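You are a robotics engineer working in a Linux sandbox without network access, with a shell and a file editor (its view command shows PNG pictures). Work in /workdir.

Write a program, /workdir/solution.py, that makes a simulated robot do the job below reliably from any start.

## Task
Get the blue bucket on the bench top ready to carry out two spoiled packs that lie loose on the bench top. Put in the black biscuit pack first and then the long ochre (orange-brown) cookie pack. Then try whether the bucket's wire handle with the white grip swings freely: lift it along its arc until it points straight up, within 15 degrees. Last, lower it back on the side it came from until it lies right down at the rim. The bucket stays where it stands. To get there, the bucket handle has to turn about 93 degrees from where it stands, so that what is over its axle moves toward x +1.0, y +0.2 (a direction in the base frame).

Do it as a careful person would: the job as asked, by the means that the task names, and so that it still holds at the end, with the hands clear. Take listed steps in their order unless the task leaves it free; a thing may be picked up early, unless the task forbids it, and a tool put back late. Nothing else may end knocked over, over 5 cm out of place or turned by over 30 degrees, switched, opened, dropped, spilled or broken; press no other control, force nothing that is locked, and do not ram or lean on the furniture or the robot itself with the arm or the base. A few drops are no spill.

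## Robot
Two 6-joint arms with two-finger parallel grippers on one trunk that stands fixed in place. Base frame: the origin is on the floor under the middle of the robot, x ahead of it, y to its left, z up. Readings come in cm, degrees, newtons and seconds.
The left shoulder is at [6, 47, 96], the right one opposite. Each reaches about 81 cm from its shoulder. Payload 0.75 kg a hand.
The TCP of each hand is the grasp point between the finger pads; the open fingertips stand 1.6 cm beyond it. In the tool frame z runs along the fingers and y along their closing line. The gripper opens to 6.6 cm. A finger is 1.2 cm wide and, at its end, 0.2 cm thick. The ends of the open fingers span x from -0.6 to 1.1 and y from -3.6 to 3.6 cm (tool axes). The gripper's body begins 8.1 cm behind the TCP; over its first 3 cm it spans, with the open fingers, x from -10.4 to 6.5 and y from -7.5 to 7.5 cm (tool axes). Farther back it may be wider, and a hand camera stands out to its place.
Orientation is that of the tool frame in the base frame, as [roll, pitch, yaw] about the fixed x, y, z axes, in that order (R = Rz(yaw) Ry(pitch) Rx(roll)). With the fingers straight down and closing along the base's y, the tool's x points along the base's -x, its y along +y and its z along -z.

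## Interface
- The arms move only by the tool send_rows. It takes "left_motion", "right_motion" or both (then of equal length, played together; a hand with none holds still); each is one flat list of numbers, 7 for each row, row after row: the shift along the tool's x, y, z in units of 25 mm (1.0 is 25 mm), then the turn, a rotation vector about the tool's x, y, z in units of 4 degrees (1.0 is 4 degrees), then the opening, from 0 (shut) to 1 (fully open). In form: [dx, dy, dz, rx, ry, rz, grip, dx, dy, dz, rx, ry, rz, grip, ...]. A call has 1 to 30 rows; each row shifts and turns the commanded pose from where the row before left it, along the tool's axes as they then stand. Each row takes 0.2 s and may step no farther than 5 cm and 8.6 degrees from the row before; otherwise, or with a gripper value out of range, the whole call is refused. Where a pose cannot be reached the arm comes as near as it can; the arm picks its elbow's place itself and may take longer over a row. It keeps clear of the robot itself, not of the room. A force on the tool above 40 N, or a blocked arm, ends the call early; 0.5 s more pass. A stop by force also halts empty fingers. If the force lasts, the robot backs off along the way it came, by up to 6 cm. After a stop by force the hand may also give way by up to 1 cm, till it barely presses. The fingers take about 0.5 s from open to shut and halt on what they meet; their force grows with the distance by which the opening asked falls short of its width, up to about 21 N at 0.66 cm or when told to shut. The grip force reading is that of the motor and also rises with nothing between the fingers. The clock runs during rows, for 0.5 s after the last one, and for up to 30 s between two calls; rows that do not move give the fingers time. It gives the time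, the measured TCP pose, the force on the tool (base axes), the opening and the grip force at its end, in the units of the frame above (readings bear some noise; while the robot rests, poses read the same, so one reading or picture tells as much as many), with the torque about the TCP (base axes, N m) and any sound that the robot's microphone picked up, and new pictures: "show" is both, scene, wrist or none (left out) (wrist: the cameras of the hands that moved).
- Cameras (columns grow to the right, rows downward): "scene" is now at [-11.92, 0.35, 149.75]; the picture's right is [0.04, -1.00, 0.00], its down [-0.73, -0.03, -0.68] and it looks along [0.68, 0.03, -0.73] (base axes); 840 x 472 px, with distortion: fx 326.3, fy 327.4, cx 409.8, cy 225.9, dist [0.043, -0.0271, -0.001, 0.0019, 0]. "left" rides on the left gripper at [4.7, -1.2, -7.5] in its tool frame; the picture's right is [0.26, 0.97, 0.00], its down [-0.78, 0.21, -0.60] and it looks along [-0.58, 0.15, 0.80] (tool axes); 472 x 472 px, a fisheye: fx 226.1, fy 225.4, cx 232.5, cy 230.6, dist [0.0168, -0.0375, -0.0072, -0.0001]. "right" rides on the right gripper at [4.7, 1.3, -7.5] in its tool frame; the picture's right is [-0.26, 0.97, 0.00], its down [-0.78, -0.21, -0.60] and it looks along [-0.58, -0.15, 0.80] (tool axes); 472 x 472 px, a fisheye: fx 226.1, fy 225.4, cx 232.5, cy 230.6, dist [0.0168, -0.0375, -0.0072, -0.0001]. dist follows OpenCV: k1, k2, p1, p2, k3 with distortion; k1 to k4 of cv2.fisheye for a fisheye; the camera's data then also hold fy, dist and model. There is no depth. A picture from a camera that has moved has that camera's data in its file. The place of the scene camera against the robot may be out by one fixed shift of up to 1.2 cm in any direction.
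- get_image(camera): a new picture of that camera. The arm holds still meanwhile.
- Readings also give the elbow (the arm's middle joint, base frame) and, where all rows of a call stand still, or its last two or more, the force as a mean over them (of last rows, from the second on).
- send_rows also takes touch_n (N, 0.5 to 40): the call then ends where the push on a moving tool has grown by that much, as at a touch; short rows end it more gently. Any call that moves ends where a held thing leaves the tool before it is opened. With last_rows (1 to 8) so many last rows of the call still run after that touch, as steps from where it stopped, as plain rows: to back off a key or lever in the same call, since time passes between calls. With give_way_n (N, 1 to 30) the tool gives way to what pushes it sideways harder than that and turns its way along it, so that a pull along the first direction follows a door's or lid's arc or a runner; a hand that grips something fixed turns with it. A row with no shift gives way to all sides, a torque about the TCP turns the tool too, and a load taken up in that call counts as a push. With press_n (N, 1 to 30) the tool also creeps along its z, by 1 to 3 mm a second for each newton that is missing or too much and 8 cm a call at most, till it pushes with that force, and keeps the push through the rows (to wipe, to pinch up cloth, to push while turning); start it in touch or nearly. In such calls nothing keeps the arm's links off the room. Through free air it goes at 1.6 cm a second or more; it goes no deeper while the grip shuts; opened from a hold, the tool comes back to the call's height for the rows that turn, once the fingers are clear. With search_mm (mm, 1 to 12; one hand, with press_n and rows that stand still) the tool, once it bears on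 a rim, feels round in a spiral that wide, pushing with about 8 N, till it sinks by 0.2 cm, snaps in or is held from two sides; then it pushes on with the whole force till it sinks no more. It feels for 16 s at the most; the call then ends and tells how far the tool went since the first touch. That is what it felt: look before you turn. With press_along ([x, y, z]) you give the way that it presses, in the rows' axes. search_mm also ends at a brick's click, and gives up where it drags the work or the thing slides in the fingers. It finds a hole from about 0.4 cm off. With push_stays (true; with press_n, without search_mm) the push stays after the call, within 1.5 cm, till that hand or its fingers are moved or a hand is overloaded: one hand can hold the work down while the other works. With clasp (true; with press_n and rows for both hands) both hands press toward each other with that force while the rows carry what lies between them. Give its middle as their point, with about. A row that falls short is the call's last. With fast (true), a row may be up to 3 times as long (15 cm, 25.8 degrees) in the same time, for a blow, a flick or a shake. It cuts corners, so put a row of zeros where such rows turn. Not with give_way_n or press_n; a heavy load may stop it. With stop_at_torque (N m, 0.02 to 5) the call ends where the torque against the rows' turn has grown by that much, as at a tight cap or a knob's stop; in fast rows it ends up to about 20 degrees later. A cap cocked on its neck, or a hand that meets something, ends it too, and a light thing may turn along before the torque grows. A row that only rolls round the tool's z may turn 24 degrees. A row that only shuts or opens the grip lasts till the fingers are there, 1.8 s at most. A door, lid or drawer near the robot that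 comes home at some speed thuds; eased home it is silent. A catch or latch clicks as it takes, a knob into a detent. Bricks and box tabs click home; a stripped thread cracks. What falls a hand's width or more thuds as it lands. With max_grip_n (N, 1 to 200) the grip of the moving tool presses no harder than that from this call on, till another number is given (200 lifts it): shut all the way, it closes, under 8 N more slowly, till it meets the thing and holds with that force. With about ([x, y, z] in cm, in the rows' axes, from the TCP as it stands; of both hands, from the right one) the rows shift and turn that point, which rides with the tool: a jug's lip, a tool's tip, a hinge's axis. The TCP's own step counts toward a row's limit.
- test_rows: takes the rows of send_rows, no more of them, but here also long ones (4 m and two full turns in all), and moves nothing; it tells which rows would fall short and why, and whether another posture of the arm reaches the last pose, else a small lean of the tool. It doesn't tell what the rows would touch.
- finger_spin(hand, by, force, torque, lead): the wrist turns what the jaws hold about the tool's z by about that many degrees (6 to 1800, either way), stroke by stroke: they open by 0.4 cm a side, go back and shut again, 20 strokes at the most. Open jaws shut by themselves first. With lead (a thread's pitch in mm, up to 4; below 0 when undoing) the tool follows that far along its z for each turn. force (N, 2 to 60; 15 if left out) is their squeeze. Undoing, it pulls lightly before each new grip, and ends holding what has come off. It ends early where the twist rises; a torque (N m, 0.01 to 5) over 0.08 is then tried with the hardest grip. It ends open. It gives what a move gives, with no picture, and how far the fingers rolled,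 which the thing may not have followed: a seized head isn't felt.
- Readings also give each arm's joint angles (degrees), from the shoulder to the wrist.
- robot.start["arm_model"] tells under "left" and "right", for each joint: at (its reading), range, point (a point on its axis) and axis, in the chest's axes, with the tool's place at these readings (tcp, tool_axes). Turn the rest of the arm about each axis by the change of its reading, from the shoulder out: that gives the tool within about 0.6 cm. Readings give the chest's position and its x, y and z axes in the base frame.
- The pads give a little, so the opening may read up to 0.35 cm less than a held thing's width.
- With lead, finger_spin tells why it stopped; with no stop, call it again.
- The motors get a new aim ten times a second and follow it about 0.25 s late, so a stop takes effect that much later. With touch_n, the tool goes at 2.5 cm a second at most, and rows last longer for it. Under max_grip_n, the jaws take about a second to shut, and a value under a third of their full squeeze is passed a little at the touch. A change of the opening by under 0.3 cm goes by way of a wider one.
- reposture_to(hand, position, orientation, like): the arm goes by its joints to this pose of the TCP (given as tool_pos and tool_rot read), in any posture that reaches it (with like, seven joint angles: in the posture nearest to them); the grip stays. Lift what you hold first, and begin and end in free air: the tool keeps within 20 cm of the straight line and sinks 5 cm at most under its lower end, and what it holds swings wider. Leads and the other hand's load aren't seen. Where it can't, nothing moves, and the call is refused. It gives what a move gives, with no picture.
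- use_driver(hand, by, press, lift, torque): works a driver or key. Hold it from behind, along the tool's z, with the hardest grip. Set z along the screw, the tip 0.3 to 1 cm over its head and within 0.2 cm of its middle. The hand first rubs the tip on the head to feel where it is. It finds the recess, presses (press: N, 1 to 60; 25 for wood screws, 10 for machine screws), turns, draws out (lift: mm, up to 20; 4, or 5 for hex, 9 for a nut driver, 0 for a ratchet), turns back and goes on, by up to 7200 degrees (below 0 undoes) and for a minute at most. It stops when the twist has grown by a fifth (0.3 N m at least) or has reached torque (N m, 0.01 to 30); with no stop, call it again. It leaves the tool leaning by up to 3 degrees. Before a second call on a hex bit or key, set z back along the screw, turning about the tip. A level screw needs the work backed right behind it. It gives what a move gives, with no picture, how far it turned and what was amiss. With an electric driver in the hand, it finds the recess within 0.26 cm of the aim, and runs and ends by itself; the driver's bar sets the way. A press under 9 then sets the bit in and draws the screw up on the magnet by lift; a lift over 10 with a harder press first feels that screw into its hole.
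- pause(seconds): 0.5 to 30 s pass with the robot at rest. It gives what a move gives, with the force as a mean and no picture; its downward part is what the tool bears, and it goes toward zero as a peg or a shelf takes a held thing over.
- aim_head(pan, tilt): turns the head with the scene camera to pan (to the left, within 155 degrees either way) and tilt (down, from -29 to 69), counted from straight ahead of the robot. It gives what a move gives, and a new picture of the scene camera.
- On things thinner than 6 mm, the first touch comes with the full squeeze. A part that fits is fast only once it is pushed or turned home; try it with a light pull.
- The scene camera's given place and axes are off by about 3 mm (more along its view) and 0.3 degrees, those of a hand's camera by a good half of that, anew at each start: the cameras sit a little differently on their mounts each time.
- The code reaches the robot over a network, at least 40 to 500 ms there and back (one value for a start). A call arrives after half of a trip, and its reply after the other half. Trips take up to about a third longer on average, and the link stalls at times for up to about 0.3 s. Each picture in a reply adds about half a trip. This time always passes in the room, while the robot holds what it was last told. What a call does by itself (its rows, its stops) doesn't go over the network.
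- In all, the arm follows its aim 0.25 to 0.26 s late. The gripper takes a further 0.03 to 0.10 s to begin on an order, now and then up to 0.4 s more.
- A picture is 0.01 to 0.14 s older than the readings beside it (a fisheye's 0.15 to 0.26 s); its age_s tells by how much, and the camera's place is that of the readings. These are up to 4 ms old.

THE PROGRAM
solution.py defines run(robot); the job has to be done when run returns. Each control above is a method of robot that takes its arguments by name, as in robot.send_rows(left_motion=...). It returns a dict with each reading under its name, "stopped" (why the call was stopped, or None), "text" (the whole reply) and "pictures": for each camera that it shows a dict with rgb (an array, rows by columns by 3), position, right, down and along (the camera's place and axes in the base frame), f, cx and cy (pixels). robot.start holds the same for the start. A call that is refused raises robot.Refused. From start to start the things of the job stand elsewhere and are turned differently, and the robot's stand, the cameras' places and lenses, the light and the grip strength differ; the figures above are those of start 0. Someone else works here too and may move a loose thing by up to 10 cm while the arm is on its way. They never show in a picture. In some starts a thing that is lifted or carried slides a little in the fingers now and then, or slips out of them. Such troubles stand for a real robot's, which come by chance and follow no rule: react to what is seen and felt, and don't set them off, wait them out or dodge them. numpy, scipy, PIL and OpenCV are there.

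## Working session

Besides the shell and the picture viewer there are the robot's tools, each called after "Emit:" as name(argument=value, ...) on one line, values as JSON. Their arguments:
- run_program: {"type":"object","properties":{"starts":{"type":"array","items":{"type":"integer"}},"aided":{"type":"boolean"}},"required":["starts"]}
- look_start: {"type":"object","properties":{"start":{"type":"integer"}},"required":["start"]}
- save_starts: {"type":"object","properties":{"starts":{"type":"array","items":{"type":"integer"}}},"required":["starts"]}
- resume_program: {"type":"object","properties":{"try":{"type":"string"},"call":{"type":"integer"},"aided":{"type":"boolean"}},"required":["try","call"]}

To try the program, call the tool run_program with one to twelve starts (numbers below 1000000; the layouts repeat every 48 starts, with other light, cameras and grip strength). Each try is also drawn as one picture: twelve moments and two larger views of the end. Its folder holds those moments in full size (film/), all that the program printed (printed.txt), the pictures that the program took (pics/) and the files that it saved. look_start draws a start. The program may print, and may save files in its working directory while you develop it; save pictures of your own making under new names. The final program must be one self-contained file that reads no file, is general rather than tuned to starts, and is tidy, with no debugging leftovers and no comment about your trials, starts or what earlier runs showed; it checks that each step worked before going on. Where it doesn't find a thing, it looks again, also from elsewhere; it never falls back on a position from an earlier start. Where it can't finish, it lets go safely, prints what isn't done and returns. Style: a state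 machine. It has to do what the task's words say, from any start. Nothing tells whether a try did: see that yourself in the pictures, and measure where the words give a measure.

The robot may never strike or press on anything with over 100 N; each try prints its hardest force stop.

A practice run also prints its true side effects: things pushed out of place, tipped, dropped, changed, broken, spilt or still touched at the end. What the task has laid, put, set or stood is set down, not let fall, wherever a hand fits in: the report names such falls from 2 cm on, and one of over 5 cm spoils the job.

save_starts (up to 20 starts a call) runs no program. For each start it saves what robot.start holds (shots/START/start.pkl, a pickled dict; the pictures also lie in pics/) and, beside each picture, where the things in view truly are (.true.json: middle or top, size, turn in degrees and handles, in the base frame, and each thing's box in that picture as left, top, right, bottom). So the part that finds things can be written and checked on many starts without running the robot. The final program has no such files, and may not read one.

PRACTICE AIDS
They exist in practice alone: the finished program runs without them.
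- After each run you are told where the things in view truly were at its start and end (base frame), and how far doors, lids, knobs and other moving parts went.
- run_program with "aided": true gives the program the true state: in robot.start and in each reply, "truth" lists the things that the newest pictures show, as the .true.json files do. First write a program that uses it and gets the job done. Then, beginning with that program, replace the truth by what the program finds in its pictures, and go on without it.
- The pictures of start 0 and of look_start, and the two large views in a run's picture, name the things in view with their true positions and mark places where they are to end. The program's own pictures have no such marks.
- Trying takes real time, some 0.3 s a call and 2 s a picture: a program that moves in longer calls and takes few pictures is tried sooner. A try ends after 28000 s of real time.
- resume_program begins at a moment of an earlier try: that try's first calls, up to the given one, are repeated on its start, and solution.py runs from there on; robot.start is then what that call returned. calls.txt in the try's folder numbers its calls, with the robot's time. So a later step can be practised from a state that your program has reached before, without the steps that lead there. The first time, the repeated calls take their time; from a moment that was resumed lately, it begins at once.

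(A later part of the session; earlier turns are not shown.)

View /workdir/dev/z.png

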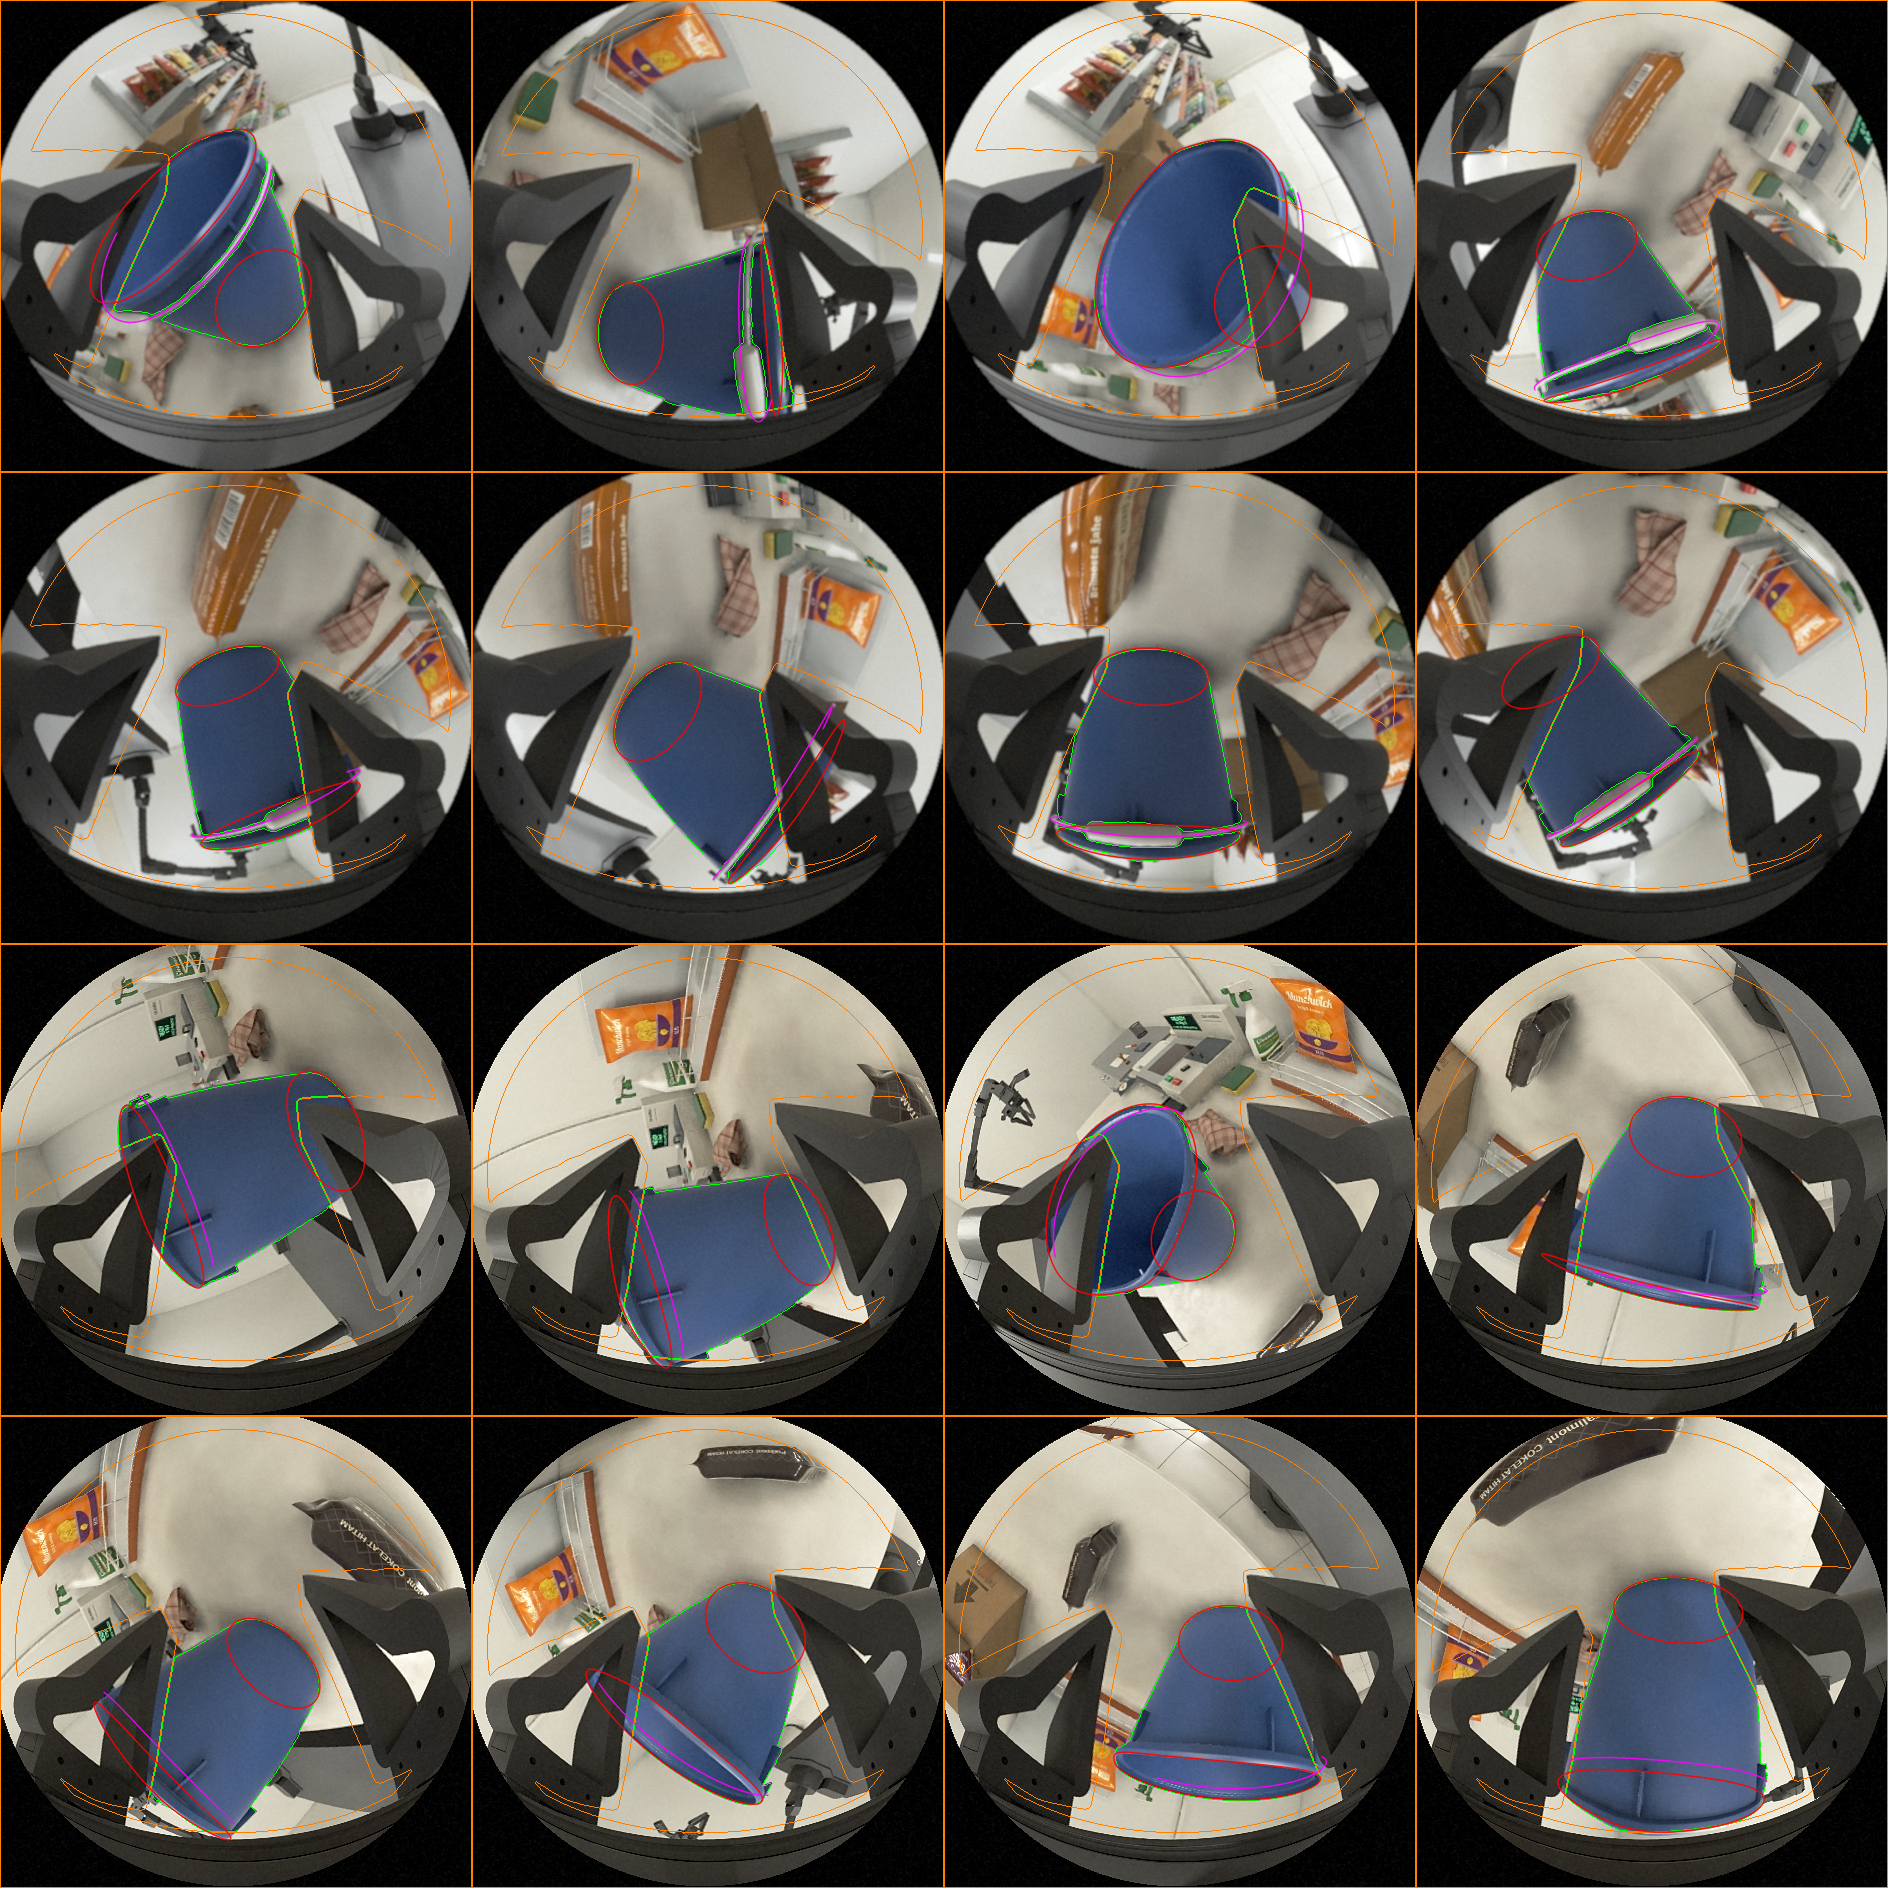

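```bash
cd /workdir; ls dev dev/src runs; wc -l dev/src/*
```

```text
dev:
aid.py
build.sh
cam0.py
e1.py
e2.py
e3.py
e4.py
e5.py
e6.py
e7.py
fitb.py
lib0.py
load.py
m0.png
m1.png
m2.png
m3.png
m4.png
m5.png
mont.py
optplace.py
ovl.py
src
summ.py
t1.py
t2.py
t3.py
t_shape.py
tmp.pkl
tw.py
z.png
zoom.py

dev/src:
00_head.py
10_geom.py
20_things.py
30_see.py
40_plan.py
50_arm.py

runs:
003_start0
004_start2
005_start13
006_start11
007_start11
008_start11
009_start24
010_start20
011_start20
012_start20
013_start11
013_start20
013_start5
   14 dev/src/00_head.py
  198 dev/src/10_geom.py
  135 dev/src/20_things.py
  123 dev/src/30_see.py
  175 dev/src/40_plan.py
   86 dev/src/50_arm.py
  731 total
```

```bash
cd /workdir; cat dev/src/00_head.py dev/src/10_geom.py dev/src/20_things.py
```

```text
"""Put the black pack and then the ochre pack into the blue bucket, and swing its handle up and back.

Lengths are in cm and angles in degrees, in the robot's base frame unless said otherwise.
"""
from dataclasses import dataclass, replace

import cv2
import numpy as np
from scipy.ndimage import map_coordinates
from scipy.optimize import least_squares, minimize
from scipy.spatial.transform import Rotation

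UP = np.array([0.0, 0.0, 1.0])
BENCH_Z = 85.0


# ---------------------------------------------------------------- geometry

def unit(v):
    v = np.asarray(v, float)
    return v / np.linalg.norm(v, axis=-1, keepdims=True)


def wrap(angle, period=360.0):
    return (angle + period / 2) % period - period / 2


def heading(angle):
    """Level unit vectors with these compass angles."""
    a = np.radians(angle)
    return np.stack([np.cos(a), np.sin(a), np.zeros_like(a)], -1)


def bearing(v):
    return np.degrees(np.arctan2(v[..., 1], v[..., 0]))


def turn(axis, angle):
    """Rotation matrices about a coordinate axis (0, 1 or 2)."""
    a = np.radians(np.asarray(angle, float))
    i, j = (axis + 1) % 3, (axis + 2) % 3
    m = np.zeros(a.shape + (3, 3))
    m[..., axis, axis] = 1
    m[..., i, i] = m[..., j, j] = np.cos(a)
    m[..., j, i] = np.sin(a)
    m[..., i, j] = -np.sin(a)
    return m


def from_rotvec(v):
    return Rotation.from_rotvec(v, degrees=True).as_matrix()


def to_rotvec(m):
    return Rotation.from_matrix(m).as_rotvec(degrees=True)


def inverse(m):
    return np.swapaxes(m, -1, -2)


def apply(m, v):
    return (m @ np.asarray(v, float)[..., None])[..., 0]


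def carried(points, origin, axes):
    """Points of a body, for each of its poses."""
    return points @ inverse(axes) + origin[..., None, :]


def box_edges(low, high, step=2.0):
    """Points along the edges of a box."""
    ticks = [np.linspace(a, b, int(np.ceil((b - a) / step)) + 1) for a, b in zip(low, high)]
    grid = np.stack(np.meshgrid(*ticks), -1).reshape(-1, 3)
    return grid[(np.isclose(grid, low) | np.isclose(grid, high)).sum(1) >= 2]


def box_distance(p, low, high):
    """Signed distance of points from a box."""
    d = [np.maximum(a - p[..., i], p[..., i] - b) for i, (a, b) in enumerate(zip(low, high))]
    deepest = np.maximum(np.maximum(d[0], d[1]), d[2])
    return np.where(deepest < 0, deepest, np.sqrt(sum(np.maximum(c, 0) ** 2 for c in d)))


# ---------------------------------------------------------------- the arms' kinematics and shape

SHOULDER = {"left": np.array([6.0, 47.0, 96.0]), "right": np.array([6.0, -47.0, 96.0])}
UPPER_ARM = np.array([5.955, 0.0, 30.0])
FOREARM, HAND_LENGTH, FULL_OPENING = 30.0, 20.0, 6.6
# Waist, shoulder, elbow, forearm roll, wrist pitch, wrist roll: kept off the stops and the singular postures.
JOINT_LOW = np.array([-150.0, -70.0, 22.0, -168.0, 12.0, -168.0])
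JOINT_HIGH = np.array([150.0, 66.0, 160.0, 168.0, 121.0, 168.0])
HOME = np.array([0.0, -19.2, 90.7, 0.0, 108.5, 0.0])

FOREARM_SHAPE = box_edges((-1.7, -1.7, 2), (1.7, 1.7, 20))
WRIST_MOTOR_SHAPE = np.vstack([box_edges((-1.9, -2.5, -5), (1.9, 2.5, 1.3)),
                               box_edges((-1.9, -2.5, -10), (1.9, 4.0, -5))])
WRIST_SHAPE = box_edges((-2.2, -2.8, -1.2), (2.0, 2.8, 7))
PALM_SHAPE = np.vstack([box_edges((-2.2, -7.3, -10.2), (2.6, 7.3, -7.2), 2.5),
                        box_edges((-10.4, -2.2, -13), (-6, 2.2, -8.6), 2.3),
                        box_edges((3.7, -2.3, -9.3), (6.3, 2.3, -7.2), 2.7),
                        box_edges((-2.2, -2.2, -14), (2.6, 2.2, -11), 3)])
# One finger, with y counted from its tip's inner face.
FINGER_SHAPE = np.array([(x, y, z) for z, xs, ys in ((1.6, (-0.6, 1.1), (0.1,)),
                                                    (0.0, (-0.9, 1.4), (0.1, 0.9)),
                                                    (-2.0, (-1.5, 2.1), (0.3, 1.9)),
                                                    (-4.0, (-2.1, 2.9), (0.5, 2.8)),
                                                    (-6.0, (-2.3, 3.2), (0.7, 3.1))) for x in xs for y in ys])


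def link_poses(side, q):
    """Origin and axes of the forearm, the wrist motor, the wrist and the tool, for joint angles q."""
    q = np.asarray(q, float)
    waist = turn(2, q[..., 0])
    elbow = SHOULDER[side] + waist @ turn(1, q[..., 1]) @ UPPER_ARM
    forearm = waist @ turn(1, q[..., 1] + q[..., 2])
    wrist = elbow + FOREARM * forearm[..., 2]
    rolled = forearm @ turn(2, q[..., 3])
    pitched = rolled @ turn(1, q[..., 4])
    tool = pitched @ turn(2, q[..., 5])
    return (elbow, forearm), (wrist, rolled), (wrist, pitched), (wrist + HAND_LENGTH * tool[..., 2], tool)


def tool_pose(side, q):
    return link_poses(side, q)[-1]


def joints_for(side, pos, axes):
    """Joint angles for tool poses, elbow up; NaN where the wrist is out of reach."""
    v = pos - HAND_LENGTH * axes[..., 2] - SHOULDER[side]
    d, upper = np.linalg.norm(v, axis=-1), np.linalg.norm(UPPER_ARM)
    offset = np.degrees(np.arctan2(UPPER_ARM[0], UPPER_ARM[2]))
    with np.errstate(invalid="ignore"):
        at_shoulder = np.degrees(np.arccos((upper ** 2 + d ** 2 - FOREARM ** 2) / (2 * upper * d)))
        at_wrist = np.degrees(np.arccos((FOREARM ** 2 + d ** 2 - upper ** 2) / (2 * FOREARM * d)))
    waist = bearing(v)
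    shoulder = np.degrees(np.arccos(v[..., 2] / d)) - at_shoulder - offset
    elbow = at_shoulder + at_wrist + offset
    m = inverse(turn(2, waist) @ turn(1, shoulder + elbow)) @ axes
    roll = np.degrees(np.arctan2(m[..., 1, 2], m[..., 0, 2]))
    pitch = np.degrees(np.arccos(np.clip(m[..., 2, 2], -1, 1)))
    twist = np.degrees(np.arctan2(m[..., 2, 1], -m[..., 2, 0]))
    return np.stack([waist, shoulder, elbow, roll, pitch, twist], -1)


def joint_slack(q):
    """How far postures are inside the joint limits (negative outside of them)."""
    return np.nan_to_num(np.minimum(q - JOINT_LOW, JOINT_HIGH - q).min(-1), nan=-99.0)


def followable(q):
    """Whether the arm can pass through each series of postures (the last axis but one) without a jump."""
    return (joint_slack(q).min(-1) >= 0) & (np.nan_to_num(np.abs(np.diff(q, axis=-2))).max((-1, -2)) < 60)


def finger_points(opening):
    finger = FINGER_SHAPE + [0, opening / 2, 0]
    return np.vstack([finger, finger * [1, -1, 1]])


def arm_points(side, q):
    """Points on the outline of the arm from the elbow to the palm."""
    shapes = FOREARM_SHAPE, WRIST_MOTOR_SHAPE, WRIST_SHAPE, PALM_SHAPE
    return np.concatenate([carried(s, *pose) for s, pose in zip(shapes, link_poses(side, q))], -2)


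# ---------------------------------------------------------------- cameras

def project(cam, points):
    """Pixels of points in the base frame."""
    p = (np.asarray(points, float) - cam["position"]) @ np.array([cam["right"], cam["down"], cam["along"]]).T
    x, y, z, k = p[..., 0], p[..., 1], p[..., 2], cam["dist"]
    if cam["model"] == "fisheye":
        r = np.hypot(x, y) + 1e-9
        t = np.arctan2(r, z)
        t2 = np.minimum(t, 1.2) ** 2
        s = t * (1 + t2 * (k[0] + t2 * (k[1] + t2 * (k[2] + t2 * k[3])))) / r
        u, v = x * s, y * s
    else:
        x, y = x / np.maximum(z, 1.0), y / np.maximum(z, 1.0)
        r2 = np.minimum(x * x + y * y, 2.5)
        s = 1 + r2 * (k[0] + r2 * (k[1] + r2 * k[4]))
        u = x * s + 2 * k[2] * x * y + k[3] * (r2 + 2 * x * x)
        v = y * s + 2 * k[3] * x * y + k[2] * (r2 + 2 * y * y)
    return np.stack([cam["f"] * u + cam["cx"], cam["fy"] * v + cam["cy"]], -1)


def sight_lines(cam, pixels):
    """Unit directions in the base frame along which these pixels look."""
    pixels = np.asarray(pixels, float)
    u, v, k = (pixels[..., 0] - cam["cx"]) / cam["f"], (pixels[..., 1] - cam["cy"]) / cam["fy"], cam["dist"]
    if cam["model"] == "fisheye":
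        t = r = np.hypot(u, v) + 1e-9
        for _ in range(8):
            t2 = np.minimum(t, 1.2) ** 2
            t = r / (1 + t2 * (k[0] + t2 * (k[1] + t2 * (k[2] + t2 * k[3]))))
        d = np.stack([u / r * np.sin(t), v / r * np.sin(t), np.cos(t)], -1)
    else:
        x, y = u, v
        for _ in range(8):
            r2 = np.minimum(x * x + y * y, 2.5)
            s = 1 + r2 * (k[0] + r2 * (k[1] + r2 * k[4]))
            x, y = ((u - 2 * k[2] * x * y - k[3] * (r2 + 2 * x * x)) / s,
                    (v - 2 * k[3] * x * y - k[2] * (r2 + 2 * y * y)) / s)
        d = unit(np.stack([x, y, np.ones_like(x)], -1))
    return d @ np.array([cam["right"], cam["down"], cam["along"]])


def on_level(cam, pixels, z):
    """Where the sight lines of pixels meet the level plane at height z."""
    d = sight_lines(cam, pixels)
    return cam["position"] + d * ((z - cam["position"][2]) / np.minimum(d[..., 2:], -1e-3))


# ---------------------------------------------------------------- the things on the bench

@dataclass(frozen=True, eq=False)
class Box:
    centre: np.ndarray
    axes: np.ndarray
    size: np.ndarray

    @classmethod
    def between(cls, low, high):
        return cls((np.array(low) + high) / 2, np.eye(3), np.array(high, float) - low)

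    def distance(self, p):
        return box_distance((p - self.centre) @ self.axes, -self.size / 2, self.size / 2)


# What stands at the back of the bench and beside it, from the middle of the carton's front foot.
FIXTURES = (Box.between((0, -12.2, 0), (36, 12.2, 20)),                                          # carton
            Box(np.array([-4.7, 0, 23.4]), turn(1, 38.0), np.array([11.8, 24.4, 0.6])),          # its front flap
            Box(np.array([18, 16.1, 24.7]), turn(0, 51.0), np.array([36, 12.3, 0.6])),           # its left flap
            Box.between((-12, -90, -40), (50, -24, 70)),                                         # shelf
            Box.between((13, 22, 0), (45, 82, 32)),                                              # rack and bottle
            Box.between((-5.5, 57, 0), (13, 93, 4.5)),                                           # cloth and tray
            Box.between((2, 81, 0), (40, 135, 23)))                                              # till
BENCH_FRONT, BENCH_RIGHT = -36.7, -26.0

FLOOR_Z, AXLE_Z, RIM_Z = BENCH_Z + 0.6, BENCH_Z + 24.5, BENCH_Z + 26.5
FOOT_RADIUS, WALL_SLOPE, RIM_RADIUS, WIRE_RADIUS = 10.3, 0.11, 13.8, 14.55
REST_LIFT = -3.0


@dataclass(frozen=True, eq=False)
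class Bucket:
    """Its foot's middle, and the bearing of the side on which the handle rests."""
    foot: np.ndarray
    yaw: float

    @property
    def axle(self):
        return self.foot + (AXLE_Z - BENCH_Z) * UP

    def handle_axes(self, lift):
        """Towards the grip, along the axle and the way the grip moves, with the handle lifted from level."""
        return turn(2, self.yaw) @ turn(1, -np.asarray(lift, float))

    def wire(self, along, lift):
        """The point of the wire that lies this many degrees from the middle of the grip."""
        return self.axle + apply(self.handle_axes(lift), WIRE_RADIUS * heading(along))

    def polar(self, p):
        return np.hypot(p[..., 0] - self.foot[0], p[..., 1] - self.foot[1]), p[..., 2]

    def outside(self, p):
        """Distance from the bucket taken as a solid, without the handle."""
        r, z = self.polar(p)
        over = z - RIM_Z
        wall = r - FOOT_RADIUS - WALL_SLOPE * (np.minimum(z, RIM_Z) - BENCH_Z)
        body = np.hypot(np.maximum(wall, 0), np.maximum(over, 0)) + np.minimum(np.maximum(wall, over), 0)
        return np.minimum(body, np.hypot(r - RIM_RADIUS + 0.5, over + 0.55) - 0.55)

    def inside(self, p):
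        """Distance from the wall and the rim for what is in the bucket or over it."""
        r, z = self.polar(p)
        over = z - RIM_Z
        wall = FOOT_RADIUS - 0.35 + WALL_SLOPE * (np.minimum(z, RIM_Z) - BENCH_Z) - r
        return np.hypot(np.maximum(wall, 0), np.maximum(over, 0)) + np.minimum(np.maximum(wall, over), 0)


@dataclass(frozen=True)
class Kind:
    name: str
    length: float
    thickness: float
    width: float


BLACK = Kind("black biscuit pack", 16.0, 4.5, 7.5)
OCHRE = Kind("ochre cookie pack", 17.4, 5.6, 6.7)


@dataclass(frozen=True, eq=False)
class Pack:
    """Its axes run along its length, its thickness and its width."""
    kind: Kind
    centre: np.ndarray
    axes: np.ndarray

    @classmethod
    def on_edge(cls, kind, x, y, yaw):
        return cls(kind, np.array([x, y, BENCH_Z + kind.width / 2]), turn(2, yaw))

    @property
    def box(self):
        return Box(self.centre, self.axes, np.array([self.kind.length, self.kind.thickness, self.kind.width]))

    def outline(self):
        """Points on the wrapper: a rounded body and a crimped fin at each end."""
        k = self.kind
        ring = heading(np.arange(22.5, 360, 45))[:, [2, 0, 1]] * [0, k.thickness / 1.9, k.width / 1.9]
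        body = [ring + [x, 0, 0] for x in np.linspace(-1, 1, 5) * (k.length / 2 - 1.6)]
        fins = [[(x * k.length / 2, 0, z * k.width / 2.3) for x in (-1, 1) for z in (-1, 0, 1)]]
        return self.centre + np.vstack(body + fins) @ self.axes.T

    def seen_from(self, origin, axes):
        return Pack(self.kind, (self.centre - origin) @ axes, axes.T @ self.axes)

    def moved_to(self, origin, axes):
        return Pack(self.kind, origin + axes @ self.centre, axes @ self.axes)


@dataclass(frozen=True, eq=False)
class World:
    """What the arms have to keep off."""
    bucket: Bucket
    carton: np.ndarray
    packs: tuple = ()

    def without(self, kind):
        return replace(self, packs=tuple(p for p in self.packs if p.kind is not kind))

    def around(self, p):
        """Distance from all but the bench top and the bucket, less a margin for where the fixtures stand."""
        d = [box.distance(p - self.carton) - 1.0 for box in FIXTURES] + [k.box.distance(p) for k in self.packs]
        return np.min(d, 0)

    def clearance(self, p):
        r, z = self.bucket.polar(p)
        handle = np.hypot(r - WIRE_RADIUS, z - AXLE_Z + 0.5) - 1.0
        return np.min([self.around(p), self.bucket.outside(p), handle], 0)

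    def on_bench(self, p):
        """How far points lie within the front and the right edge of the bench top."""
        return np.minimum(p[..., 0] - self.carton[0] - BENCH_FRONT, p[..., 1] - self.carton[1] - BENCH_RIGHT)
```

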